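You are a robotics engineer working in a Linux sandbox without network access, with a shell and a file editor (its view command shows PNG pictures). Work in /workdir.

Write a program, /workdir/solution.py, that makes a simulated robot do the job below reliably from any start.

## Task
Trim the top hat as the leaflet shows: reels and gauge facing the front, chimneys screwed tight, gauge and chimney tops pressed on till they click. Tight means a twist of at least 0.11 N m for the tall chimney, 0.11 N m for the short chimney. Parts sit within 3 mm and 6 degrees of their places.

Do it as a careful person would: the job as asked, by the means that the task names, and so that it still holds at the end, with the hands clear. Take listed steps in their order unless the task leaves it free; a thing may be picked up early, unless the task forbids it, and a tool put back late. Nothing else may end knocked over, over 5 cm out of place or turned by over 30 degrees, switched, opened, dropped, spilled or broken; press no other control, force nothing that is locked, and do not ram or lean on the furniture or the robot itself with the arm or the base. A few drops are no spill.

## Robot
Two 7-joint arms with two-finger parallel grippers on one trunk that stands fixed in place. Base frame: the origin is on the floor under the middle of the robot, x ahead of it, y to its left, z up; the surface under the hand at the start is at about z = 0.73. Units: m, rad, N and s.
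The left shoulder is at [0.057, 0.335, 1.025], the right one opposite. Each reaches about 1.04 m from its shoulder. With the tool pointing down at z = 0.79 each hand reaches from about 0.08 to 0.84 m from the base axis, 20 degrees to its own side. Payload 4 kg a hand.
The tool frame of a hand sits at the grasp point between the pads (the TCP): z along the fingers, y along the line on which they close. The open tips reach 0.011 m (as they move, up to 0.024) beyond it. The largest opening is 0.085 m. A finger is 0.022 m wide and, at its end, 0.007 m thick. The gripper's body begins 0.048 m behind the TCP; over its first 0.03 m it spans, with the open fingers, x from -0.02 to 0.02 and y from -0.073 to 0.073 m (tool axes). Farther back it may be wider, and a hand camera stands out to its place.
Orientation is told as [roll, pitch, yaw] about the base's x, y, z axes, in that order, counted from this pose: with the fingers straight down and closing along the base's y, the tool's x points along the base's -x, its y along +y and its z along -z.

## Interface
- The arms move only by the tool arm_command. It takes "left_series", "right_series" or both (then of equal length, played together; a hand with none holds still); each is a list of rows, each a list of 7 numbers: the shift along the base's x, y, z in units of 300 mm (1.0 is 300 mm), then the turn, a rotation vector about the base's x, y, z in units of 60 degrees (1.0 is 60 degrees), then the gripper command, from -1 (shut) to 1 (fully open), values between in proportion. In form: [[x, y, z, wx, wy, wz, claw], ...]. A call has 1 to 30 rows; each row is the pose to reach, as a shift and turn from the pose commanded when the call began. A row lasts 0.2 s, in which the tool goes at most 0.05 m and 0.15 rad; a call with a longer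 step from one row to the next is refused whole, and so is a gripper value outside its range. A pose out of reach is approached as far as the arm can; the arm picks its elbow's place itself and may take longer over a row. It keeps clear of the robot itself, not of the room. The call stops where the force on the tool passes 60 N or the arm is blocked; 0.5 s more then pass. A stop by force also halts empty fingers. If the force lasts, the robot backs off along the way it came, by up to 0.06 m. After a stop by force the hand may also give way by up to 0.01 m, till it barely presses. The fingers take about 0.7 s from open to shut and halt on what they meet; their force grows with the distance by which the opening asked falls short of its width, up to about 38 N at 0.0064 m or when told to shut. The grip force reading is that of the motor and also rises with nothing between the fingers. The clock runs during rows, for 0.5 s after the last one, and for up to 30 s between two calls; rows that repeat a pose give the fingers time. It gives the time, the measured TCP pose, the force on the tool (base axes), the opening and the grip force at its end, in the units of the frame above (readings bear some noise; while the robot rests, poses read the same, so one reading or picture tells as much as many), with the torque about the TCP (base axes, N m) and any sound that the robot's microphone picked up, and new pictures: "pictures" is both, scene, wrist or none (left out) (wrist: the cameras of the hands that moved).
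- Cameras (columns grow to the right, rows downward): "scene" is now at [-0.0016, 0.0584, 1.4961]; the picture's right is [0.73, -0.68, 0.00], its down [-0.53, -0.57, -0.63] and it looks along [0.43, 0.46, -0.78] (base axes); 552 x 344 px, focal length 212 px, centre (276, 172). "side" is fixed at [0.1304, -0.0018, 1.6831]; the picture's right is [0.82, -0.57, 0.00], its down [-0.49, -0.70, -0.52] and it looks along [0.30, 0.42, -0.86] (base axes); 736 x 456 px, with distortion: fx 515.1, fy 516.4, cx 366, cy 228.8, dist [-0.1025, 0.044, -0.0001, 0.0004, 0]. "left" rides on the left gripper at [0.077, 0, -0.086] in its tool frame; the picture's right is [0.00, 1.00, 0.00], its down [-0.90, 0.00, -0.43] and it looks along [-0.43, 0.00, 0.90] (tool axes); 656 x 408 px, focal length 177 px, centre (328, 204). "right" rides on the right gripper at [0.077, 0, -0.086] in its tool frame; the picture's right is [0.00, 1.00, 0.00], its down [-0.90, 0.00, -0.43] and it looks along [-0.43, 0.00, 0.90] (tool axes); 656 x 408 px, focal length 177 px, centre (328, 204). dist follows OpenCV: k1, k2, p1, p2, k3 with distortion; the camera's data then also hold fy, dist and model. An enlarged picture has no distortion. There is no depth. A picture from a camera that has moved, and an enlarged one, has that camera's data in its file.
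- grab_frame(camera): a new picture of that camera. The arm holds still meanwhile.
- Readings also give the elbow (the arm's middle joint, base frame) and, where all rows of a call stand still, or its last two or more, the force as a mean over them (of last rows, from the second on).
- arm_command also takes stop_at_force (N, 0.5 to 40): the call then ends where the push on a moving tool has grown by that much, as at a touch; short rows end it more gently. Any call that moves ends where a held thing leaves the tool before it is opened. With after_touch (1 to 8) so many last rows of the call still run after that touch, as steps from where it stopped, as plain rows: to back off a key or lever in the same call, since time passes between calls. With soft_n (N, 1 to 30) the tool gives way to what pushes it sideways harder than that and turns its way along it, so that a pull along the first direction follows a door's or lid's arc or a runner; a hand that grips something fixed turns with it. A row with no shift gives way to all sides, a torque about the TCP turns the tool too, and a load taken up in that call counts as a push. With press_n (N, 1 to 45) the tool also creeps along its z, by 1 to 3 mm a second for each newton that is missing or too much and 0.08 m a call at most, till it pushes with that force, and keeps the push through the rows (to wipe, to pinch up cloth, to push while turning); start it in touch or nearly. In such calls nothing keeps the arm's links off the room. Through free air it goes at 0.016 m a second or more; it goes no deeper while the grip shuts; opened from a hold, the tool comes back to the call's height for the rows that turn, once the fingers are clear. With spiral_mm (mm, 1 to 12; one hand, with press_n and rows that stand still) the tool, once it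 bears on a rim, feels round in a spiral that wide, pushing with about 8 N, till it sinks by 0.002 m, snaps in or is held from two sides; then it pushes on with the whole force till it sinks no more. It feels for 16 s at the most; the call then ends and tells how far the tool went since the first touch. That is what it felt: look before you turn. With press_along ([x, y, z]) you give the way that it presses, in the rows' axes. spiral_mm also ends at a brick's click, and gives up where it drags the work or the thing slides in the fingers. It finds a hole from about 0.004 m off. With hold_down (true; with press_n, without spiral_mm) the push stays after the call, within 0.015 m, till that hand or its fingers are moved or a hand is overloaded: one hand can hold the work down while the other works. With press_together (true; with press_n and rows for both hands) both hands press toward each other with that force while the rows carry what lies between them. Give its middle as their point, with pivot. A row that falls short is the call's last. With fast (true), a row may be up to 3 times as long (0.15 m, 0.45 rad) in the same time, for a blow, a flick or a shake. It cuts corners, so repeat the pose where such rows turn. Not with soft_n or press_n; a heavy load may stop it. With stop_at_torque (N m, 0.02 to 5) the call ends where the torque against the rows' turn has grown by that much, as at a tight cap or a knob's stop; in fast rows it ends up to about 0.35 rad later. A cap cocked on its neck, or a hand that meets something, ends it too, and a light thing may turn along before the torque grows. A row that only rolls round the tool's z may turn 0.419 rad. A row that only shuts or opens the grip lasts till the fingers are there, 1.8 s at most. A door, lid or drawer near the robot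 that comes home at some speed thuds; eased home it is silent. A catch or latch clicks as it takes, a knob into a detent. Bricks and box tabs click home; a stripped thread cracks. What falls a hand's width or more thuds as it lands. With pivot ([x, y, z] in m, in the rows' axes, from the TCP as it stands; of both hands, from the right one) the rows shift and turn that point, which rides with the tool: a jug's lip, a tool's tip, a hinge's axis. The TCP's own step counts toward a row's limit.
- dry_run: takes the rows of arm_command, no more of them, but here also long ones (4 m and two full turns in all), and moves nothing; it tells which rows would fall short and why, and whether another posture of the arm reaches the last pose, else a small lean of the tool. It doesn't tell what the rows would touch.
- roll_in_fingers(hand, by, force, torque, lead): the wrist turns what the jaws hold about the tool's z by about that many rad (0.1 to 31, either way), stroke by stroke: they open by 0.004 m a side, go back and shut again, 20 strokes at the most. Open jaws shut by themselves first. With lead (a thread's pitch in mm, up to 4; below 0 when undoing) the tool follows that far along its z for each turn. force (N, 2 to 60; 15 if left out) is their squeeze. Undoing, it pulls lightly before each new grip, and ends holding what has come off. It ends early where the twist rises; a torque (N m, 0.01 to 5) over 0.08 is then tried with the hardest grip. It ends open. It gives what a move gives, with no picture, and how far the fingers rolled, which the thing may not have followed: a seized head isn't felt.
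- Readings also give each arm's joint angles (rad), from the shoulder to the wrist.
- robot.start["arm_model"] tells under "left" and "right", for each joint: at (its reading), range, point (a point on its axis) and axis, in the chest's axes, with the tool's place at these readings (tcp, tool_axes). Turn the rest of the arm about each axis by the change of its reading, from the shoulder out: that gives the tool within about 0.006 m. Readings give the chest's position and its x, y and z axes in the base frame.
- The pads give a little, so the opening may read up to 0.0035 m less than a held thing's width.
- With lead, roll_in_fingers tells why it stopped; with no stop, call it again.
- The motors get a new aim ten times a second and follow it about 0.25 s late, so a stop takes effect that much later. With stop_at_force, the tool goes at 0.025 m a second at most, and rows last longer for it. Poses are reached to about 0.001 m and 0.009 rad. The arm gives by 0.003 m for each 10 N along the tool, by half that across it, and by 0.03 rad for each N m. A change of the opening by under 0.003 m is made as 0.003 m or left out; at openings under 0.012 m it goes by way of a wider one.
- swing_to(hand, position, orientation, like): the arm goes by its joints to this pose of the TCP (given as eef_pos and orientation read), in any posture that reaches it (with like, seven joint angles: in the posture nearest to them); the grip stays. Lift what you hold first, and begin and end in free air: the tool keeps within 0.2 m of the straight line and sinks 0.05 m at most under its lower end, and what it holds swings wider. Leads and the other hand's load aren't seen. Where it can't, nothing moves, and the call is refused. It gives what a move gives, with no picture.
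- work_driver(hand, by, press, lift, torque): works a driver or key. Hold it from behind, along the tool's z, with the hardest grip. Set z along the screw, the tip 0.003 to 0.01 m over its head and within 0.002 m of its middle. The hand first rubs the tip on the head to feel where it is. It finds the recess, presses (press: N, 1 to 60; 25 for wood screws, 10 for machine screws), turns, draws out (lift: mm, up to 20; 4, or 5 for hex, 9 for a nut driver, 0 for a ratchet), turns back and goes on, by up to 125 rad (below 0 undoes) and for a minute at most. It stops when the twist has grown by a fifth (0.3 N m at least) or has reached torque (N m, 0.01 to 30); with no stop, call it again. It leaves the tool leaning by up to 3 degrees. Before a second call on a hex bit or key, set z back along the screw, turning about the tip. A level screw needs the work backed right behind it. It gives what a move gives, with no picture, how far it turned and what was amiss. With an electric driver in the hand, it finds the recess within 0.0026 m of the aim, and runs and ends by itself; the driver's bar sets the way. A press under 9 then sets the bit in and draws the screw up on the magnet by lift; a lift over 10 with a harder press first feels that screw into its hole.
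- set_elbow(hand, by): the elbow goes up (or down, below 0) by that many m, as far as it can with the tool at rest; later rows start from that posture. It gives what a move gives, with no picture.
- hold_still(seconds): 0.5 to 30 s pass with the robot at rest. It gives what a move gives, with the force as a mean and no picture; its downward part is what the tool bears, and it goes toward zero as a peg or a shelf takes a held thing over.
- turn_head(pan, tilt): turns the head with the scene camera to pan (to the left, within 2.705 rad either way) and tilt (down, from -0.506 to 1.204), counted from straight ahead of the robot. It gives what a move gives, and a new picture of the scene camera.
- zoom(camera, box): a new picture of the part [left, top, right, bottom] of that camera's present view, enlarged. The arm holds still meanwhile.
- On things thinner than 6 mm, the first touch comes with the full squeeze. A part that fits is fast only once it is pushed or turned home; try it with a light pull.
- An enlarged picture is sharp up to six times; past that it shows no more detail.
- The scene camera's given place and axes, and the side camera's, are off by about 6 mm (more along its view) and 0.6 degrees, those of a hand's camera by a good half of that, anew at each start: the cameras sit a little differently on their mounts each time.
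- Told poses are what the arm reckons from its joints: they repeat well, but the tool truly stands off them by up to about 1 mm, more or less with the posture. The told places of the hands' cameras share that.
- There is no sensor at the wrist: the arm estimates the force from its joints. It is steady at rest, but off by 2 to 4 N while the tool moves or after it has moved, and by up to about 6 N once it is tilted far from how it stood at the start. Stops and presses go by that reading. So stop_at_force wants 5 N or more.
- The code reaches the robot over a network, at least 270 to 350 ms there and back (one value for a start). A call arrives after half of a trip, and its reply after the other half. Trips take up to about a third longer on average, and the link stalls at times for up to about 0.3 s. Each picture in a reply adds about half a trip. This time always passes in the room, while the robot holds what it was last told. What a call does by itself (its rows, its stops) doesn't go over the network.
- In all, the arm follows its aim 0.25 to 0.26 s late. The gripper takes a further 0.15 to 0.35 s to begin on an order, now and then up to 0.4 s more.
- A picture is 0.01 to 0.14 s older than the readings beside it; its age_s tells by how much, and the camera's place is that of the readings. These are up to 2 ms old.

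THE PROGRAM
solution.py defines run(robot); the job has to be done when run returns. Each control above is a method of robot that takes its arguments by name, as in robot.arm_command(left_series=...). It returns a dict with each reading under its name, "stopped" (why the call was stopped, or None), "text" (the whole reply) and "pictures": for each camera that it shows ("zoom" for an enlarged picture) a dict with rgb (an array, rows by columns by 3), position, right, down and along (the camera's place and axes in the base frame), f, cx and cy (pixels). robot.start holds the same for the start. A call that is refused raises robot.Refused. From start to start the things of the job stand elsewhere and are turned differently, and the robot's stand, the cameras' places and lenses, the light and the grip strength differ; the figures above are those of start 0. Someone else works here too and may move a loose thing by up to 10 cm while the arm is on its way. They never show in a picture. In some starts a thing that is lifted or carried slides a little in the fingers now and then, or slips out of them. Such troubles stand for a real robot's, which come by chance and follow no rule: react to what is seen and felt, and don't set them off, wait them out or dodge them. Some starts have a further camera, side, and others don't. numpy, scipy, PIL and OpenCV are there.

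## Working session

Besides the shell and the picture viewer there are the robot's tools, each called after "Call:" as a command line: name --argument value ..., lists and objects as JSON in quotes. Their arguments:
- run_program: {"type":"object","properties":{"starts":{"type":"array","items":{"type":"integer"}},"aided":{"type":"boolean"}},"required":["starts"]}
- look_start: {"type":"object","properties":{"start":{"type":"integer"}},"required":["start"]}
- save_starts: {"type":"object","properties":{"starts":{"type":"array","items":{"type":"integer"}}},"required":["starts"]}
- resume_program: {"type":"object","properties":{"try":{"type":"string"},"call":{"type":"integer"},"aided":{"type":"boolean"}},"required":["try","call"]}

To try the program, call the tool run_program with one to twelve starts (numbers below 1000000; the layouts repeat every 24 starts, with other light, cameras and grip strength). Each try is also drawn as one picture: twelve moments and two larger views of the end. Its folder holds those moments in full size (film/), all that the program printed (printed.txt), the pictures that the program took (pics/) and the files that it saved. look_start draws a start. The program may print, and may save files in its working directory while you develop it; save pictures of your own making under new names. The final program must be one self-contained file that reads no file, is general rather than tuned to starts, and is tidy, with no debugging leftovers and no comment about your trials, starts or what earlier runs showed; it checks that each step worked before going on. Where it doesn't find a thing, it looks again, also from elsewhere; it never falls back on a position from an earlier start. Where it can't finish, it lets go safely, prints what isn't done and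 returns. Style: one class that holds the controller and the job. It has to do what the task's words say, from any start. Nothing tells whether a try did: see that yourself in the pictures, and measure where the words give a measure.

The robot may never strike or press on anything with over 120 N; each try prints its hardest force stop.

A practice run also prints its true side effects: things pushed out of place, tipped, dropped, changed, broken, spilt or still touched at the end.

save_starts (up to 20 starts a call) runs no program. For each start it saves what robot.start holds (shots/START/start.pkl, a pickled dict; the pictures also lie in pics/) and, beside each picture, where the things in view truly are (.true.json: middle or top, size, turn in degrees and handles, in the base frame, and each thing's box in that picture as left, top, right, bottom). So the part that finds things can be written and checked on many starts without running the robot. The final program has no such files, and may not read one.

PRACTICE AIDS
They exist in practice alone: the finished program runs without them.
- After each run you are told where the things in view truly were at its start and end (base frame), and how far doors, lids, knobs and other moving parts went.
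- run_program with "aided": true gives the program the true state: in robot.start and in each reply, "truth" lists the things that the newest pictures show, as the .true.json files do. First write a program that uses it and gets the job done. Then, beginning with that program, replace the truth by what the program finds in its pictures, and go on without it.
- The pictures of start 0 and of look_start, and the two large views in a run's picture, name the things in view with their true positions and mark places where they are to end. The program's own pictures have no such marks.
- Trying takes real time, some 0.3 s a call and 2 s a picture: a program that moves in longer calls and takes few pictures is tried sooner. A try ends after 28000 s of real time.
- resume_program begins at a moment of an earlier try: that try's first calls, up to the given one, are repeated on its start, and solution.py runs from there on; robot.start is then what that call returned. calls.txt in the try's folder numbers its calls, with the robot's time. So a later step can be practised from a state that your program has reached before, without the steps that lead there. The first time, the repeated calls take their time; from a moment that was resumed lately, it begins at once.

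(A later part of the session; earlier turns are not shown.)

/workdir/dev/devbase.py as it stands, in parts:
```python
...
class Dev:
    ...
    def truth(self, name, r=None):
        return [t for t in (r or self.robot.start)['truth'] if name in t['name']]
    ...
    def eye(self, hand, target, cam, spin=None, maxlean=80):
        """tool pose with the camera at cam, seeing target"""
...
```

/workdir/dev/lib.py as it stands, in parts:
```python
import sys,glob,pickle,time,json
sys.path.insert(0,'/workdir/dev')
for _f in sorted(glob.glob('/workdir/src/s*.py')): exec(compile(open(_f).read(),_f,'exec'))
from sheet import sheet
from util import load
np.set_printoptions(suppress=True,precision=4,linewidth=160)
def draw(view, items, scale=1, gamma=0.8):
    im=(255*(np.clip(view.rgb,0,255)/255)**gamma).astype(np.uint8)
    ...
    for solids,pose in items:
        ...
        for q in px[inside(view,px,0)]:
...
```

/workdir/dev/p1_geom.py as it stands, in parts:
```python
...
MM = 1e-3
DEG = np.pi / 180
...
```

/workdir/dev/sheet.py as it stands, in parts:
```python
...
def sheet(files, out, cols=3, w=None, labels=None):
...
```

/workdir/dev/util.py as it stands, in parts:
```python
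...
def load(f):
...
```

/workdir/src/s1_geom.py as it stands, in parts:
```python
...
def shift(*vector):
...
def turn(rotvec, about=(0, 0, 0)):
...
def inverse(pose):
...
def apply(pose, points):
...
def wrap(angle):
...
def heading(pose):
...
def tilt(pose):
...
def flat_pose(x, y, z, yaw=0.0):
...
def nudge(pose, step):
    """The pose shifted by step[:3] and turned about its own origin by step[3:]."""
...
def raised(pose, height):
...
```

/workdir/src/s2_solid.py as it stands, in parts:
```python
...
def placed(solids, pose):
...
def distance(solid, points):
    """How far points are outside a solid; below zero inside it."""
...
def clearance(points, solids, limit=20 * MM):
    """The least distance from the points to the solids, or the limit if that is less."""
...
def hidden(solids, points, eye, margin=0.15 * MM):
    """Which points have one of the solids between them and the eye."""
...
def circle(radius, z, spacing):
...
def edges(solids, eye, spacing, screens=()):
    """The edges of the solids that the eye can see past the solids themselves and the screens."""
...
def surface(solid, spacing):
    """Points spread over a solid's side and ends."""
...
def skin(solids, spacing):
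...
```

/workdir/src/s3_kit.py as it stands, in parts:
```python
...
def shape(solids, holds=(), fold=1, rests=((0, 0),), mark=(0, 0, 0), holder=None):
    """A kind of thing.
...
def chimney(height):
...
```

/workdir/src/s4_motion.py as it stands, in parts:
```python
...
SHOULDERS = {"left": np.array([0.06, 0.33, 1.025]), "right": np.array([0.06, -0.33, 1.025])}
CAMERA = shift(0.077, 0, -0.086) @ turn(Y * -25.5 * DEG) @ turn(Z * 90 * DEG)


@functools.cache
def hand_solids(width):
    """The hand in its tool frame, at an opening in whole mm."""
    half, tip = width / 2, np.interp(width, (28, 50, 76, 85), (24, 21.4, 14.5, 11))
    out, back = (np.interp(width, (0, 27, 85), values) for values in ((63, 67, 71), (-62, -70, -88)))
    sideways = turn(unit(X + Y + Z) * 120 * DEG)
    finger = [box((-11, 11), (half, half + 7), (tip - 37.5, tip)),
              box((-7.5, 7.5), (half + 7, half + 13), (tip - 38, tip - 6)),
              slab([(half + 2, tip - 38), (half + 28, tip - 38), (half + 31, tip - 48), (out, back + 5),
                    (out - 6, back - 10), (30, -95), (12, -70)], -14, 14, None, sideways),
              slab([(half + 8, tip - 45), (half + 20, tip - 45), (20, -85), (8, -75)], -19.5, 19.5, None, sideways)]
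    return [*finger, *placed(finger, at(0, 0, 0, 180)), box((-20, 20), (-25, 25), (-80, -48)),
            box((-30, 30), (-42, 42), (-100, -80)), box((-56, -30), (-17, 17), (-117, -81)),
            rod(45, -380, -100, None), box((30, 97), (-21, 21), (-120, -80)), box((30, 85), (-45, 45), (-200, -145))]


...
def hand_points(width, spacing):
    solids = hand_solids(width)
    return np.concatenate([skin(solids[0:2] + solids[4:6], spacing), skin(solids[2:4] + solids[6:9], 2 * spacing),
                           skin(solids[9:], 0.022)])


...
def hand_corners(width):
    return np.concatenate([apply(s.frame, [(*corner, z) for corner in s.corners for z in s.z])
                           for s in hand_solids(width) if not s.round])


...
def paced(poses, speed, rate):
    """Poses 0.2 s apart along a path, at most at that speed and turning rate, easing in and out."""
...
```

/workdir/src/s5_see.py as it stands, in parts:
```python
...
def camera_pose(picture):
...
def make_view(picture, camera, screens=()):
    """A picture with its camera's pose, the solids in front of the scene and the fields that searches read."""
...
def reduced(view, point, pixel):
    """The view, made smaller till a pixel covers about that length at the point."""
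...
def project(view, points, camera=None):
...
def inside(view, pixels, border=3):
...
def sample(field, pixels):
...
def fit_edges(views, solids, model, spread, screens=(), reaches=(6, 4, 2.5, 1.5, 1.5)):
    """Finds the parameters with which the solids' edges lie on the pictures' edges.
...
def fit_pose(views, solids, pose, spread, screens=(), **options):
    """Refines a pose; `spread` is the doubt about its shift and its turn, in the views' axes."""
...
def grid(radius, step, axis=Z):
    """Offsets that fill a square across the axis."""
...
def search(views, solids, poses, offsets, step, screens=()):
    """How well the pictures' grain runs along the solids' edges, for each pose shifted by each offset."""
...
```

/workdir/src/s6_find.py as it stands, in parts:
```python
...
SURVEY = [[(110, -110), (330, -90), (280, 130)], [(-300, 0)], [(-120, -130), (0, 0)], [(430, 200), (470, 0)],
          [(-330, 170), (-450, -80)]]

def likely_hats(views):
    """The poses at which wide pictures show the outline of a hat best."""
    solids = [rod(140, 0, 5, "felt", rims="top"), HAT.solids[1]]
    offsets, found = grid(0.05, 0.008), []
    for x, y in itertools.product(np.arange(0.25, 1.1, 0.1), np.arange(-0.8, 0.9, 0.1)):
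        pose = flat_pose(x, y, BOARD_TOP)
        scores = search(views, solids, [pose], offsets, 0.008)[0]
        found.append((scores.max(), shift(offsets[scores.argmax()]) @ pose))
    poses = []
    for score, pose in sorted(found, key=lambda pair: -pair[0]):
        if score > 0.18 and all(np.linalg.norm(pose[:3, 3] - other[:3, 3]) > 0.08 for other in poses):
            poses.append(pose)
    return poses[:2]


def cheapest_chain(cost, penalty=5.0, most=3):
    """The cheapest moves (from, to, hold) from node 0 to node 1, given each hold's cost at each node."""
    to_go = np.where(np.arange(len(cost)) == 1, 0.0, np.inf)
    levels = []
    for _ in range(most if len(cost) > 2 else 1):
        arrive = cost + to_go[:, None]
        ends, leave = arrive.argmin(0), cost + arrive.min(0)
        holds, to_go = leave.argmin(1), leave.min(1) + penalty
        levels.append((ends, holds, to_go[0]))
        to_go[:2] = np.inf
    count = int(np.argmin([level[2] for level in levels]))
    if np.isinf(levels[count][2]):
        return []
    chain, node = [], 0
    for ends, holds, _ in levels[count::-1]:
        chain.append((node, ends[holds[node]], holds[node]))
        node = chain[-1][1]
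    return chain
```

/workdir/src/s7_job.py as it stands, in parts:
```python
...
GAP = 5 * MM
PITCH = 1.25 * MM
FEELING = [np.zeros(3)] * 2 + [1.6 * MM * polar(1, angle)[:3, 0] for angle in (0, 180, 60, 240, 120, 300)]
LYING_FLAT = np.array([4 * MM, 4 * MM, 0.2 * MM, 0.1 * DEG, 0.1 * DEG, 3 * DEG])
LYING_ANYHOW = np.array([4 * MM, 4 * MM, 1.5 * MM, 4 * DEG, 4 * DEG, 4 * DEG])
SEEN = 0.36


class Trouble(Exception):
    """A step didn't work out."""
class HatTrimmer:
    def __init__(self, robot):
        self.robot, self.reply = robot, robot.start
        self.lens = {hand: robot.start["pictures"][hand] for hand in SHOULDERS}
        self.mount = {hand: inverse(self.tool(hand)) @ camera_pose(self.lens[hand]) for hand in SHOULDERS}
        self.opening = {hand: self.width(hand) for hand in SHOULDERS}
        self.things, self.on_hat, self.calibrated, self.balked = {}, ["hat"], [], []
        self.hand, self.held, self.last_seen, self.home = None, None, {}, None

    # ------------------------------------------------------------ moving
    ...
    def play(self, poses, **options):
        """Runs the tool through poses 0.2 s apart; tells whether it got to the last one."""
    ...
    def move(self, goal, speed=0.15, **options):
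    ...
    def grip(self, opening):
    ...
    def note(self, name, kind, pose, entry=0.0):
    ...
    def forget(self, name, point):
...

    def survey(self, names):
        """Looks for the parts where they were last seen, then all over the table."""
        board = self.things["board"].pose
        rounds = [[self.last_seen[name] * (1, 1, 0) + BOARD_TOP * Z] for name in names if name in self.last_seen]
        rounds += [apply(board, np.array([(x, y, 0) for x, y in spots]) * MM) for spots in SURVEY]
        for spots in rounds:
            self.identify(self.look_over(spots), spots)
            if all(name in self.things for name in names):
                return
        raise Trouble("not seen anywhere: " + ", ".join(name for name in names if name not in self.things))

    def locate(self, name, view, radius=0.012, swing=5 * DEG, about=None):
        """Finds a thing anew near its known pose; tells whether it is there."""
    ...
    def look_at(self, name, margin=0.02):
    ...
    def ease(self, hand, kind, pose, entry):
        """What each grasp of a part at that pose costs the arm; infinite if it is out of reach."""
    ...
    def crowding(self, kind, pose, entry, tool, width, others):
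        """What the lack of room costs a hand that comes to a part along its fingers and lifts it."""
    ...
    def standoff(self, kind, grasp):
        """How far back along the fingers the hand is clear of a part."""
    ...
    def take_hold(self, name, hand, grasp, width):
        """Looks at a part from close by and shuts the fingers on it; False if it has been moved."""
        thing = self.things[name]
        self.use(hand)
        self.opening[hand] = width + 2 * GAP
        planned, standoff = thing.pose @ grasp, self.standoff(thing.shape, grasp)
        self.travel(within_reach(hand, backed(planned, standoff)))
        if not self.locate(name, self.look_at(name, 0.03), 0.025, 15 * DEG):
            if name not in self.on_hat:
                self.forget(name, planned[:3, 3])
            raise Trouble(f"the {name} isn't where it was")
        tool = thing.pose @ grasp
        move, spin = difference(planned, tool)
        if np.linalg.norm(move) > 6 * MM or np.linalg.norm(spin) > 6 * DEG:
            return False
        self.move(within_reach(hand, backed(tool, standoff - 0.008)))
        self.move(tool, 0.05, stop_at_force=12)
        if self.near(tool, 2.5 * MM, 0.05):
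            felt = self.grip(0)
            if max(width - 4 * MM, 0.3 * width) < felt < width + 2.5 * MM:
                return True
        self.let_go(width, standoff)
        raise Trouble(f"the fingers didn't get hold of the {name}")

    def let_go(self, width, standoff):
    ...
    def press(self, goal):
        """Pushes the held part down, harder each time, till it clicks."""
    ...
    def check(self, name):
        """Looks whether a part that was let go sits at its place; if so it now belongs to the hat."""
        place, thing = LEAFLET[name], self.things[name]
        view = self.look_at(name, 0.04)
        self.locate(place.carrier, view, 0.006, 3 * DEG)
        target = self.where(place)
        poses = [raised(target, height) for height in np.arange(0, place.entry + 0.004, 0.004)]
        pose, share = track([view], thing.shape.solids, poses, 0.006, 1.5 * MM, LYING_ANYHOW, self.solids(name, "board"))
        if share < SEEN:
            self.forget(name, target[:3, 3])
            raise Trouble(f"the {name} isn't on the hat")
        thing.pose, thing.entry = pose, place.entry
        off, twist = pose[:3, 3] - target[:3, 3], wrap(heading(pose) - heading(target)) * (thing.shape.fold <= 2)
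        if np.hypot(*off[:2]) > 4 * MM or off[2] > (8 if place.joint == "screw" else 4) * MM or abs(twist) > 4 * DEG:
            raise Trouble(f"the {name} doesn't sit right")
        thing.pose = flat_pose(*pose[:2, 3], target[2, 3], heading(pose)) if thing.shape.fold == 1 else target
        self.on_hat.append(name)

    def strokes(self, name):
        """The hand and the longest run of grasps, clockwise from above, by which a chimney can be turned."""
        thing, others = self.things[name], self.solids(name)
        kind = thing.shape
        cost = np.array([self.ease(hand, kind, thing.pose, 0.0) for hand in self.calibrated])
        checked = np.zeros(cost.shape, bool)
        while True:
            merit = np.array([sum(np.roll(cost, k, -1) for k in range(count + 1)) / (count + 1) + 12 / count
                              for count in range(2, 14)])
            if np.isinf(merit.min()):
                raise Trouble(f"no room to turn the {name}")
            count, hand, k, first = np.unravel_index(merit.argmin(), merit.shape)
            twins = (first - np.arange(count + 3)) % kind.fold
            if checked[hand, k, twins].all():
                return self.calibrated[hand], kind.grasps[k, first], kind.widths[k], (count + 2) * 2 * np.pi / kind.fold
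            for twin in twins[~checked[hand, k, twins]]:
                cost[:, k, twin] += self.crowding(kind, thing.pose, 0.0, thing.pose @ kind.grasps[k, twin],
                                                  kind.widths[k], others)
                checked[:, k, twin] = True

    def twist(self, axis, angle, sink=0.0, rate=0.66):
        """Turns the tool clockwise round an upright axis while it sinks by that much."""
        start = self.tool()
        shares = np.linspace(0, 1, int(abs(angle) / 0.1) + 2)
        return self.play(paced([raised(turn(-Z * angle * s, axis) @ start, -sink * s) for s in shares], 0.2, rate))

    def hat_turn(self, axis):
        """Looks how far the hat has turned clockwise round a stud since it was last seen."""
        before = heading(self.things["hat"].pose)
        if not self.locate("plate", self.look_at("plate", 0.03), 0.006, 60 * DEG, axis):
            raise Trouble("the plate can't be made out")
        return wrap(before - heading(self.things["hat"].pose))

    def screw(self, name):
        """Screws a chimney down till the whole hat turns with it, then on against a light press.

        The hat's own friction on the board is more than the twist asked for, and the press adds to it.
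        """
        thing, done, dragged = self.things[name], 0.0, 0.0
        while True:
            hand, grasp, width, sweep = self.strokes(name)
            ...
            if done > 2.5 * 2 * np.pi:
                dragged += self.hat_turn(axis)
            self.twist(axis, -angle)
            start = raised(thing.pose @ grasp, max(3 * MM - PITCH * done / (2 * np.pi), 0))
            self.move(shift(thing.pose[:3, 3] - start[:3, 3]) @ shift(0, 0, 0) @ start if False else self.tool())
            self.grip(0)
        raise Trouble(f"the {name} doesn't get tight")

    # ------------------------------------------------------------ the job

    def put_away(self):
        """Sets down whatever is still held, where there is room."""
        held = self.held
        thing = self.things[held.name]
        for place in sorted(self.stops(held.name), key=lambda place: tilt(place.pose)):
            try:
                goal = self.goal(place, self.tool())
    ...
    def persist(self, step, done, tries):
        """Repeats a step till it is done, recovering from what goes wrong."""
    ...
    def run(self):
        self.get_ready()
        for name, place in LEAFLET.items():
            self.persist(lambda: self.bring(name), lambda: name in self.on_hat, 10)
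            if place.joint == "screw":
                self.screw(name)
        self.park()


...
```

```bash
cd /workdir; python - <<'E'
p='/workdir/src/s7_job.py'; s=open(p).read()
a=s.index('    def strokes(self'); b=s.index('    # ------------------------------------------------------------ the job')
s=s[:a]+'''    def strokes(self, name):
        """The hand, first grasp, width and sweep of the best clockwise strokes round a chimney."""
        kind, pose, others = self.things[name].shape, self.where(LEAFLET[name]), self.solids(name)
        cost = np.array([self.ease(hand, kind, pose, 0.0) for hand in self.calibrated])
        checked = np.zeros(cost.shape[1:], bool)
        while True:
            sums = np.cumsum([np.roll(cost, k, -1) for k in range(15)], 0)
            merit = np.array([sums[count] / (count + 1) + 12 / count for count in range(3, 15)])
            if np.isinf(merit.min()):
                raise Trouble(f"no room to turn the {name}")
            count, hand, k, first = np.unravel_index(merit.argmin(), merit.shape)
            twins = (first - np.arange(count + 4)) % kind.fold
            if checked[k, twins].all():
                return self.calibrated[hand], kind.grasps[k, first], kind.widths[k], (count + 3) * 2 * np.pi / kind.fold
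            for twin in twins[~checked[k, twins]]:
                cost[:, k, twin] += self.crowding(kind, pose, 0.0, pose @ kind.grasps[k, twin], kind.widths[k], others)
                checked[k, twin] = True

    def hat_turn(self, axis):
        """Looks how far the hat has turned clockwise round a stud since it was last seen."""
        before = heading(self.things["hat"].pose)
        if not self.locate("plate", self.look_at("plate", 0.03), 0.006, 50 * DEG, axis):
            raise Trouble("the plate can't be made out")
        return wrap(before - heading(self.things["hat"].pose))

    def screw(self, name):
        """Screws a chimney down till the whole hat turns with it, then on against a light press.

        The hat's own friction on the board takes more than the twist asked for, and the press adds to it.
        """
        thing = self.things[name]
        hand, grasp, width, sweep = self.strokes(name)
        if not self.take_hold(name, hand, grasp, width):
            return
        start, axis, dragged = thing.pose @ grasp, thing.pose[:3, 3], 0.0

        def stroke(angle, sink):
            return [raised(turn(-Z * angle * share, axis) @ start, -sink * share)
                    for share in np.linspace(0, 1, int(angle / 0.1) + 2)]

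        while dragged < 5 * DEG:
            if self.turns[name] > THREAD_TURNS + 2:
                self.let_go(width, self.standoff(thing.shape, grasp))
                raise Trouble(f"the {name} doesn't get tight")
            angle = np.clip((THREAD_TURNS - 0.15 - self.turns[name]) * 2 * np.pi, 30 * DEG, sweep)
            sink = PITCH * np.clip(THREAD_TURNS - self.turns[name], 0, angle / (2 * np.pi))
            self.play(paced(stroke(angle, sink), 0.2, 0.66))
            self.turns[name] += angle / (2 * np.pi)
            self.grip(width + 2 * GAP)
            start, thing.pose = raised(start, -sink), raised(thing.pose, -sink)
            if self.turns[name] > THREAD_TURNS - 0.5:
                dragged += self.hat_turn(axis)
            self.play(paced(stroke(angle, 0)[::-1], 0.2, 0.66))
            self.grip(0)
        start = raised(start, -2 * MM)
        self.move(start, 0.02)
        self.play(paced(stroke(35 * DEG, 0), 0.2, 0.5))
        self.let_go(width, self.standoff(thing.shape, grasp))
        self.hat_turn(axis)
        thing.pose = self.where(LEAFLET[name])
        self.tight.append(name)

'''+s[b:]
s=s.replace("PITCH = 1.25 * MM\n","PITCH, THREAD_TURNS = 1.25 * MM, 3.05\n")
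s=s.replace('''self.hand, self.held, self.last_seen, self.home = None, None, {}, None''','''self.hand, self.held, self.last_seen, self.home = None, None, {}, None
        self.turns, self.tight, self.mistakes = {}, [], []''')
s=s.replace('''        thing.pose = flat_pose(*pose[:2, 3], target[2, 3], heading(pose)) if thing.shape.fold == 1 else target
''','''        thing.pose = flat_pose(*pose[:2, 3], target[2, 3], heading(pose)) if thing.shape.fold == 1 else target
        if place.joint == "screw":
            thing.pose, self.turns[name] = raised(target, PITCH * THREAD_TURNS), 0.0
''')
s=s.replace('''                self.screw(name)
''','''                self.persist(lambda: self.screw(name), lambda: name in self.tight, 4)
''')
s=s.replace('''    def survey(self, names):''','''    def floor(self, points):
        """The height of what lies under the points."""
        floors = [("board", 0), ("hat", 0), ("hat", 2)] + [("plate", 0)] * ("plate" in self.on_hat)
        height = np.full(len(points), TABLE)
        for name, index in floors:
            solid, = placed(self.things[name].shape.solids[index:index + 1], self.things[name].pose)
            level = np.column_stack([points[:, :2], np.full(len(points), solid.middle[2])])
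            height = np.where(distance(solid, level) < 0, solid.frame[2, 3] + solid.z[1], height)
        return height

    def is_free(self, kind, pose, solids=None):
        """Whether a part seen at that pose would be clear of all that is known, and not an old mistake."""
        middle = apply(pose, kind.mark)
        return (clearance(apply(pose, kind.points), self.solids()) > -4 * MM
                and not any(kind is old and np.linalg.norm(middle - point) < 0.008 for old, point in self.mistakes))

    def identify(self, views, spots):
        """Adds the missing parts that the pictures show round the spots."""
        def missing():
            return [name for name in LEAFLET if name not in self.things]

        def accept(sightings, least):
            reels = []
            for share, kind, pose, standing in sorted(sightings, key=lambda sighting: -sighting[0]):
                names = [name for name in missing() if LEAFLET[name].shape is kind]
                if share > least and names and self.is_free(kind, pose):
                    self.note(names[0], kind, pose)
                    reels += [names[0]] * (kind is REEL)
                    if standing:
                        self.things[names[0]].entry = HOLDERS[kind.holder].solids[0].z[1]
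                        self.note(f"{kind.holder} {len(self.things)}", HOLDERS[kind.holder], pose)
            return reels

        reels = []
        if "band" in missing():
            accept(band_sightings(views, spots, self.solids("board")), SEEN)
        points = np.concatenate([spot + grid(0.14, 0.004) for spot in spots])
        points[:, 2] = self.floor(points)
        marks, sightings = busy_spots(views, points, self.solids("board")), []
        for lying, least in ((False, SURE), (True, SEEN)):
            for mark in marks:
                kinds = {id(LEAFLET[name].shape): LEAFLET[name].shape for name in missing() if name != "band"}
                if kinds and clearance(mark[None] + 0.012 * Z, self.solids("board", "hat")) > 0.008:
                    found = [self.settle(views, *sighting) for sighting in
                             part_sightings(views, kinds.values(), mark, lying, self.solids("board"))]
                    reels += accept(found, SURE)
                    sightings += found
            if lying:
                reels += accept(sightings, least)
        self.name_reels(views, reels)

    def settle(self, views, share, kind, pose, standing):
        """A sighting, with its pose set flat on what lies under it if it is nearly so."""
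        flat = flat_pose(*pose[:2, 3], self.floor(pose[None, :3, 3])[0], heading(pose))
        if tilt(pose) < (2.5 if kind in (PLATE, BAND) else 12) * DEG and abs(flat[2, 3] - pose[2, 3]) < 4 * MM:
            pose, _ = fit_pose(views, kind.solids, flat, LYING_FLAT, self.solids("board"))
            pose = flat_pose(*pose[:2, 3], flat[2, 3], heading(pose))
        return share, kind, pose, standing

    def name_reels(self, views, names):
        """Gives reels that were just found the names of their threads' colours."""
        hues = [thread_hue(views, self.things[name].pose, self.solids("board", name)) for name in names]
        things = [self.things.pop(name) for name in names]
        free = [name for name in HUES if name not in self.things]
        cost = np.array([[wrap(hue - HUES[name] * DEG) ** 2 for name in free] for hue in hues]).reshape(-1, len(free) or 1)
        for k, choice in zip(*linear_sum_assignment(cost)):
            self.things[free[choice]] = things[k]

    def survey(self, names):''')
s=s.replace('''            if name not in self.on_hat:
                self.forget(name, planned[:3, 3])''','''            if name not in self.on_hat:
                self.mistakes.append((thing.shape, apply(thing.pose, thing.shape.mark)))
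                self.forget(name, planned[:3, 3])''')
s=s.replace("SEEN = 0.36\n","SEEN, SURE = 0.36, 0.55\n").replace("def is_free(self, kind, pose, solids=None)","def is_free(self, kind, pose)")
s=s.replace("if tilt(pose) < (2.5 if kind in (PLATE, BAND) else 12)","if tilt(pose) < (2.5 if kind is PLATE else 12)")
open(p,'w').write(s)

p='/workdir/src/s6_find.py'; s=open(p).read()
s=s.replace('''def cheapest_chain''','''def band_sightings(views, spots, screens):
    """Where the band may lie near the spots: (share of edges that fit, shape, pose, False)."""
    offsets, found = grid(0.04, 0.004), []
    for tile in np.concatenate([spot + grid(0.16, 0.08) for spot in spots]):
        scores = search(views, BAND.solids[:1], [shift(tile)], offsets, 0.004, screens)[0]
        found.append((scores.max(), shift(tile + offsets[scores.argmax()])))
    score, pose = max(found, key=lambda pair: pair[0])
    if score < 0.15:
        return []
    pose, _ = fit_pose(views, BAND.solids[:1], pose, LYING_FLAT, screens)
    poses = [pose @ at(0, 0, 0, yaw) for yaw in np.arange(0, 360, 1.5)]
    scores = search(views, BAND.solids[1:], poses, grid(2 * MM, 2 * MM), 2 * MM, placed(BAND.solids[:1], pose))
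    pose, share = fit_pose(views, BAND.solids, poses[scores.max(1).argmax()], LYING_FLAT, screens)
    return [(share, BAND, flat_pose(*pose[:2, 3], BOARD_TOP, heading(pose)), False)]


def busy_spots(views, points, known, most=24):
    """The points over which the pictures show edges that run every way and belong to nothing known."""
    total, count = np.zeros((2, len(points)))
    over = points + 0.012 * Z
    for view in views:
        middle = view.camera[:3, 3] + view.camera[:3, 2] * 0.3
        view = reduced(view, middle, MM)
        grain = view.grain.copy()
        for solid in view.screens[:9]:
            corners = project(view, surface(solid, 0.02))
            cv2.fillConvexPoly(grain, cv2.convexHull(np.int32(corners)), (0, 0))
        for pixel in project(view, edges(known, view.camera[:3, 3], 2 * MM)[0]):
            if inside(view, pixel, 0):
                cv2.circle(grain, np.int32(pixel + 0.5).tolist(), 3, (0, 0), -1)
        grain *= np.linalg.norm(grain, axis=2, keepdims=True)
        blur = 0.008 * view.f / 0.3
        busy = (cv2.GaussianBlur(np.linalg.norm(grain, axis=2), (0, 0), blur)
                - np.linalg.norm(cv2.GaussianBlur(grain, (0, 0), blur), axis=2))
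        pixels = project(view, over)
        shown = inside(view, pixels) & ~hidden([*known, *view.screens], over, view.camera[:3, 3])
        total += shown * np.sqrt(np.maximum(sample(busy, pixels[:, None])[:, 0, 0], 0))
        count += shown
    scores, spots = total / (count + 0.3), []
    while len(spots) < most and scores.max() > 0.12:
        spots.append(points[scores.argmax()])
        scores[np.linalg.norm(points - spots[-1], axis=1) < 0.02] = 0
    return spots


def part_sightings(views, kinds, spot, lying, screens):
    """The best fits of the kinds at a spot: (share of edges that fit, shape, pose, whether in a holder)."""
    views = [view for view in views if inside(view, project(view, spot + 0.01 * Z), 20)]
    views = sorted(views, key=lambda view: np.linalg.norm(project(view, spot) / view.size - 0.5))
    views = list({view.camera[:3, 3].round(2).tobytes(): view for view in views[::-1]}.values())
    screens = [solid for solid in screens if np.linalg.norm(solid.middle - spot) < solid.size + 0.12]
    offsets, found = grid(0.014, 0.002), []
    for kind in kinds if views else ():
        ways = [(rest, kind.solids) for rest in kind.rests if (tilt(rest) > DEG) == lying]
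        if kind.holder and not lying:
            ways = [(np.eye(4), HOLDERS[kind.holder].solids + kind.solids)]
        for rest, solids in ways:
            count = 1 if kind.fold > 2 and not lying else 48 if kind is PLATE else 24
            poses = [shift(spot) @ at(0, 0, 0, 360 * k / count) @ rest for k in range(count)]
            scores = search(views, solids, poses, offsets, 0.002, screens)
            which, where = np.unravel_index(scores.argmax(), scores.shape)
            found.append((scores.max(), kind, solids, shift(offsets[where]) @ poses[which]))
    sightings = []
    for score, kind, solids, pose in sorted(found, key=lambda entry: -entry[0])[:3]:
        if score > 0.15:
            pose, share = fit_pose(views, solids, pose, LYING_ANYHOW * (1, 1, 2, 1, 1, 1.5), screens)
            sightings.append((share, kind, pose, solids is not kind.solids))
    return sightings


def paint(views, solids, stuff, screens):
    """The logarithm of the median colour that the pictures show on the solids of that stuff."""
    points, colours = skin([solid for solid in solids if solid.stuff == stuff], 2 * MM), [np.full((1, 3), 99.0)]
    for view in views:
        pixels = project(view, points)
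        shown = inside(view, pixels) & ~hidden([*solids, *screens, *view.screens], points, view.camera[:3, 3])
        if shown.any():
            colours.append(sample(view.rgb, pixels[shown][:, None])[:, 0])
    return np.log(np.median(np.concatenate(colours), 0) + 5)


def thread_hue(views, pose, screens):
    """The hue of a reel's thread, with its wooden ends as the measure of the light's cast."""
    solids = placed(REEL.solids, pose)
    red, green, blue = paint(views, solids, "thread", screens) - paint(views, solids, "wood", screens) + WOOD
    return np.arctan2(np.sqrt(3) * (green - blue), 2 * red - green - blue)


def cheapest_chain''')
s=s.replace('''

def likely_hats''','''
HUES = {"red reel": 0, "yellow reel": 50, "green reel": 135, "blue reel": 220, "purple reel": 285}
WOOD = np.log([1.0, 0.85, 0.62])
LYING_FLAT = np.array([4 * MM, 4 * MM, 0.2 * MM, 0.1 * DEG, 0.1 * DEG, 3 * DEG])
LYING_ANYHOW = np.array([4 * MM, 4 * MM, 1.5 * MM, 4 * DEG, 4 * DEG, 4 * DEG])


def likely_hats''',1)
open(p,'w').write(s)
p='/workdir/src/s7_job.py'; s=open(p).read()
s=s.replace('''LYING_FLAT = np.array([4 * MM, 4 * MM, 0.2 * MM, 0.1 * DEG, 0.1 * DEG, 3 * DEG])
LYING_ANYHOW = np.array([4 * MM, 4 * MM, 1.5 * MM, 4 * DEG, 4 * DEG, 4 * DEG])
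''','')
open(p,'w').write(s)
E
cat > dev/truth.py <<'E'
NAMES={'hat':'felt top hat','band':'leather hatband','plate':'crown plate','cone':'cone cowl','ball':'ball whistle','gauge':'steam gauge','board':'grey project board'}
def true_of(T,name,near=None):
    key=NAMES.get(name, 'copper feather' if name.endswith(' feather') else name.replace(' reel',' thread reel'))
    c=[t for t in T if t['name']==key]
    if near is not None and c: return min(c,key=lambda t:np.linalg.norm(np.array(t['centre'])-near))
    return c[0] if c else None
def centre_of(name,kind,pose):
    if name=='hat': return apply(pose,(0,0,0.055))
    if name=='band': return apply(pose,(0,-0.0148,0.017))
    return apply(pose,(kind.points.min(0)+kind.points.max(0))/2*(0,0,1))
def versus(T,name,kind,pose):
    if name=='board' or 'holder' in name: return ''
    c=centre_of(name,kind,pose); t=true_of(T,name,c)
    if t is None: return 'notruth'
    d=(c-t['centre'])*1e3
    s='d(%.1f %.1f %.1f)'%tuple(d)+' tilt %.0f/%d'%(tilt(pose)/DEG,t['tilt'])
    if kind.fold<=2: s+=' dyaw %.1f'%(wrap((heading(pose)-t['yaw']*DEG)*kind.fold)/kind.fold/DEG)
    return s
E
cat > dev/h2.py <<'E'
exec(open('/workdir/dev/lib.py').read()); exec(open('/workdir/dev/truth.py').read())
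class R: pass
for n in map(int,sys.argv[1:]):
    S=pickle.load(open(f'runs/007_start{n}/shots.pkl','rb')); r=R(); r.start=pickle.load(open(f'shots/{n}/start.pkl','rb'))
    T=json.load(open(f'shots/{n}/pics/000_side.true.json')); T=T if isinstance(T,list) else T['things']
    t=true_of(T,'hat'); H=flat_pose(*t['centre'][:2],BOARD_TOP,t['yaw']*DEG)
    b=HatTrimmer(r); mount=b.mount['left']
    mk=lambda s,m: make_view(s,s['tool']@m,placed(hand_solids(round(s['width']*1e3)),s['tool']))
    V=[mk(s,mount) for s in S[:4]]; H0=nudge(H,np.array([.003,-.003,0,0,0,.02])); t0=time.time()
    step,share=fit_edges(V,HAT.solids,lambda x:(nudge(H0,x[:6]),[s['tool']@nudge(mount,x[6:]) for s in S[:4]]),[*LYING_FLAT,*[4*MM]*3,*[.5*DEG]*3],reaches=(20,14,9,6,4,2.5,1.5,1.5))
    mount=nudge(mount,step[6:]); H1=nudge(H0,step[:6]); print(n,'cal',share,step[6:9]*1e3,step[9:]/DEG,versus(T,'hat',HAT,H1),'%.1fs'%(time.time()-t0))
    b.note('hat',HAT,H1); b.note('board',BOARD,H1)
    V=[mk(s,mount) for s in S[4:]]
    _ps=part_sightings
    def part_sightings(views,kinds,spot,lying,screens):
        out=_ps(views,kinds,spot,lying,screens)
        print('   spot',np.round(apply(inverse(H1),spot)*1e3),lying,[([k for k,v in LEAFLET.items() if v.shape is o[1]][0][-8:],round(o[0],2)) for o in out]); return out
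    _th=thread_hue
    def thread_hue(*a):
        h=_th(*a); print('   hue %.0f'%(h/DEG%360)); return h
    t0=time.time(); b.identify(V[2:],apply(H1,np.array([(x,y,0) for x,y in SURVEY[0]])*MM)); print('%.1fs'%(time.time()-t0))
    t0=time.time(); b.identify(V[:2],apply(H1,np.array([(x,y,0) for x,y in SURVEY[1]])*MM)); print('%.1fs'%(time.time()-t0))
    part_sightings=_ps; thread_hue=_th
    for k,v in b.things.items(): print('  ',k,versus(T,k,v.shape,v.pose))
    sheet([draw(v,[(t.shape.solids,t.pose) for t in b.things.values()]) for v in V],'dev/a.png',3,656)
E
OMP_NUM_THREADS=1 python dev/h2.py 8
```

```text
8 cal 0.0 [0. 0. 0.] [0. 0. 0.] d(3.0 -3.0 0.0) tilt 0/0 dyaw 1.1 0.0s
0.4s
0.1s
   hat d(3.0 -3.0 0.0) tilt 0/0 dyaw 1.1
   board 
```

```bash
cd /workdir; python - <<'E'
exec(open('/workdir/dev/lib.py').read())
S=pickle.load(open('runs/007_start8/shots.pkl','rb')); st=pickle.load(open('shots/8/start.pkl','rb'))
print(inverse(S[0]['tool'])@camera_pose(S[0])); print(CAMERA); print([round(s['width'],3) for s in S])
p=st['pictures']['left']; print({k:v for k,v in p.items() if k!='rgb'}, st['left_orientation'])
v=make_view(S[0],camera_pose(S[0]),placed(hand_solids(85),S[0]['tool']))
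for i,s in enumerate(hand_solids(85)): print(i, distance(s,CAMERA[None,:3,3]))
E
```

```text
[[-0.001  -0.9019 -0.4319  0.0779]
 [ 1.     -0.0011  0.0001  0.0004]
 [-0.0006 -0.4319  0.9019 -0.0851]
 [ 0.      0.      0.      1.    ]]
[[ 0.     -0.9026 -0.4305  0.077 ]
 [ 1.      0.      0.      0.    ]
 [ 0.     -0.4305  0.9026 -0.086 ]
 [ 0.      0.      0.      1.    ]]
[0.085, 0.085, 0.085, 0.085, 0.085, 0.085, 0.085, 0.085, 0.085]
{'position': array([0.3734, 0.0955, 1.1891]), 'right': array([-0.0022,  1.    ,  0.0016]), 'down': array([0.9029, 0.0013, 0.4297]), 'along': array([ 0.4297,  0.0024, -0.9029]), 'f': 176.8, 'cx': 328.0, 'cy': 204.0, 'age_s': 0.037} [0.0, 0.0, 0.002]
0 [0.0889]
1 [0.0912]
2 [0.0658]
3 [0.0591]
4 [0.0889]
5 [0.0912]
6 [0.0658]
7 [0.0591]
8 [0.0573]
9 [0.047]
10 [0.107]
11 [0.0349]
12 [-0.006]
13 [0.059]
```

```bash
cd /workdir; python - <<'E'
p='/workdir/src/s4_motion.py'; s=open(p).read()
s=s.replace('"""The hand in its tool frame, at an opening in whole mm."""','"""Fingers and palm in the tool\'s frame, at an opening in whole mm."""')
a=s.index("    return [*finger, *placed"); b=s.index("@functools.cache\ndef hand_points")
s=s[:a]+"    return [*finger, *placed(finger, at(0, 0, 0, 180)), box((-20, 20), (-25, 25), (-80, -48))]\n\n\n"+s[b:]
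s=s.replace("@ turn(Z * 90 * DEG)\n","""@ turn(Z * 90 * DEG)
HAND_BODY = [box((-30, 30), (-42, 42), (-100, -80)), box((-56, -30), (-17, 17), (-117, -81)),
             rod(45, -380, -100, None), box((30, 97), (-21, 21), (-120, -80)), box((30, 85), (-45, 45), (-200, -145))]
""",1)
s=s.replace("skin(solids[9:], 0.022)","skin(HAND_BODY, 0.022)").replace("solids[6:9]","solids[6:]").replace("for s in hand_solids(width) if not s.round","for s in hand_solids(width) + HAND_BODY if not s.round")
open(p,'w').write(s)
p='/workdir/src/s6_find.py'; s=open(p).read()
s=s.replace("view.screens[:9]","view.screens"); open(p,'w').write(s)
E
OMP_NUM_THREADS=1 python dev/h2.py 8
```

```text
8 cal 0.7537329411137015 [-3.0239  0.2708  2.3139] [ 0.0489  0.3708 -0.1228] d(0.6 1.1 -0.1) tilt 0/0 dyaw -0.5 0.1s
   spot [  26. -179.   -9.] False [('cone', np.float64(0.61)), ('ball', np.float64(0.41)), ('gauge', np.float64(0.25))]
   spot [ 410. -135.   -0.] False [('plate', np.float64(0.73)), ('ball', np.float64(0.42)), ('gauge', np.float64(0.27))]
   spot [332. -36.  -0.] False [(' chimney', np.float64(0.27)), (' chimney', np.float64(0.26)), ('gauge', np.float64(0.27))]
   spot [ 218. -188.   -9.] False [('ball', np.float64(0.34)), ('red reel', np.float64(0.21)), ('gauge', np.float64(0.24))]
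   spot [184. 124.  -0.] False [('gauge', np.float64(0.6)), (' chimney', np.float64(0.32)), ('red reel', np.float64(0.24))]
   spot [ 269. -131.   -0.] False [('red reel', np.float64(0.71)), (' chimney', np.float64(0.47)), (' chimney', np.float64(0.42))]
   spot [158. 126.  -0.] False [(' chimney', np.float64(0.29)), (' feather', np.float64(0.16)), ('red reel', np.float64(0.32))]
   spot [311. 127.  -0.] False [(' feather', np.float64(0.65)), ('red reel', np.float64(0.39)), (' chimney', np.float64(0.29))]
   spot [304. -70.  -0.] False [('red reel', np.float64(0.66)), (' chimney', np.float64(0.43)), (' chimney', np.float64(0.39))]
   spot [ 209. -133.   -0.] False [('red reel', np.float64(0.62)), (' chimney', np.float64(0.44)), ('ball', np.float64(0.22))]
   spot [252. 130.  -0.] False [(' feather', np.float64(0.66)), ('red reel', np.float64(0.35)), (' chimney', np.float64(0.35))]
   spot [ 333. -127.   -0.] False [('red reel', np.float64(0.6)), (' chimney', np.float64(0.42)), ('ball', np.float64(0.34))]
   spot [ 147. -130.   -0.] False [('red reel', np.float64(0.69)), (' chimney', np.float64(0.46)), (' chimney', np.float64(0.38))]
   spot [  40. -164.   -0.] False [('ball', np.float64(0.31)), (' chimney', np.float64(0.26))]
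   spot [326.   0.  -0.] False [('ball', np.float64(0.27))]
   spot [209. 178.  -9.] False [('ball', np.float64(0.22)), (' chimney', np.float64(0.23)), (' chimney', np.float64(0.21))]
   spot [315.  51.  -0.] False [(' chimney', np.float64(0.78)), (' chimney', np.float64(0.62)), ('ball', np.float64(0.39))]
   spot [ 251. -142.   -0.] False [('ball', np.float64(0.21))]
   spot [ 427. -146.   -0.] False [('ball', np.float64(0.34))]
   spot [ 359. -135.   -0.] False [('ball', np.float64(0.26)), (' chimney', np.float64(0.15))]
   spot [ 201. -200.   -9.] False [('ball', np.float64(0.24))]
   spot [332. -36.  -0.] True [('ball', np.float64(0.22)), (' chimney', np.float64(0.19))]
   spot [ 218. -188.   -9.] True [('ball', np.float64(0.31)), (' chimney', np.float64(0.31))]
   spot [158. 126.  -0.] True [('ball', 0.0), (' chimney', np.float64(0.21))]
   spot [  40. -164.   -0.] True [('ball', np.float64(0.34)), (' chimney', np.float64(0.34))]
   spot [326.   0.  -0.] True [('ball', np.float64(0.24)), (' chimney', np.float64(0.19))]
   spot [209. 178.  -9.] True [('ball', np.float64(0.5)), (' chimney', np.float64(0.15))]
   spot [ 251. -142.   -0.] True [('ball', np.float64(0.29))]
   spot [ 427. -146.   -0.] True [('ball', np.float64(0.33)), (' chimney', np.float64(0.18))]
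   spot [ 359. -135.   -0.] True [('ball', np.float64(0.25)), (' chimney', np.float64(0.25))]
   spot [ 201. -200.   -9.] True [('ball', np.float64(0.29))]
   hue 28
   hue 358
   hue 33
   hue 61
   hue 43
9.0s
   spot [-319. -144.    0.] False [(' chimney', np.float64(0.2))]
   spot [-355. -142.    0.] False []
   spot [-436.   61.   -9.] False []
   spot [-436.    5.   -9.] False []
   spot [-435.  -46.   -9.] False []
   spot [-428.   41.    0.] False []
   spot [-439.   24.   -9.] False []
   spot [-298. -198.   -9.] False []
   spot [-421.  -21.    0.] False []
   spot [-370. -128.    0.] False []
   spot [-422.   75.    0.] False []
   spot [-441.  -18.   -9.] False []
   spot [-336. -133.    0.] False [(' chimney', np.float64(0.19))]
   spot [-419.   16.    0.] False []
   spot [-318.  170.   -9.] False []
   spot [-430.  -69.    0.] False []
   spot [-316. -125.    0.] False [(' chimney', np.float64(0.15))]
   spot [-139.   38.    0.] False []
   spot [-252.    9.    0.] False [(' chimney', np.float64(0.24))]
   spot [-223.  -30.    0.] False [(' chimney', np.float64(0.22))]
   spot [-287. -153.    0.] False []
   spot [-414.   56.    0.] False []
   spot [-319. -144.    0.] True [(' chimney', np.float64(0.44))]
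   spot [-355. -142.    0.] True [(' chimney', np.float64(0.39))]
   spot [-436.   61.   -9.] True []
   spot [-436.    5.   -9.] True []
   spot [-435.  -46.   -9.] True []
   spot [-428.   41.    0.] True []
   spot [-439.   24.   -9.] True []
   spot [-298. -198.   -9.] True []
   spot [-421.  -21.    0.] True []
   spot [-370. -128.    0.] True [(' chimney', np.float64(0.23))]
   spot [-422.   75.    0.] True []
   spot [-441.  -18.   -9.] True []
   spot [-336. -133.    0.] True [(' chimney', np.float64(0.35))]
   spot [-419.   16.    0.] True []
   spot [-318.  170.   -9.] True []
   spot [-430.  -69.    0.] True []
   spot [-316. -125.    0.] True [(' chimney', np.float64(0.24))]
   spot [-139.   38.    0.] True [(' chimney', np.float64(0.2))]
   spot [-252.    9.    0.] True [(' chimney', np.float64(0.21))]
   spot [-223.  -30.    0.] True [(' chimney', np.float64(0.19))]
   spot [-287. -153.    0.] True []
   spot [-414.   56.    0.] True []
5.0s
   hat d(0.6 1.1 -0.1) tilt 0/0 dyaw -0.5
   board 
   cone d(0.3 0.1 0.0) tilt 0/0
   plate d(0.7 0.1 0.4) tilt 0/0 dyaw 0.2
   gauge d(1.2 0.5 -0.2) tilt 0/0 dyaw 179.4
   gauge holder 5 
   right feather d(1.4 -0.1 -0.1) tilt 0/0 dyaw 0.3
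   feather holder 8 
   left feather d(1.9 0.0 -0.1) tilt 0/0 dyaw -0.7
   feather holder 12 
   tall chimney d(1.0 0.2 -0.1) tilt 0/0
   ball d(-98.2 -181.4 8.9) tilt 0/0
   purple reel d(-16.8 66.7 -0.1) tilt 0/0
   blue reel d(-24.5 -108.7 -0.1) tilt 0/0
   red reel d(42.8 41.8 -0.1) tilt 0/0
   green reel d(-0.1 -0.3 -0.1) tilt 0/0
   yellow reel d(0.4 -0.2 -0.1) tilt 0/0
   band d(1.1 0.0 0.0) tilt 0/0 dyaw -0.0
   short chimney d(374.0 570.9 0.8) tilt 89/91
```

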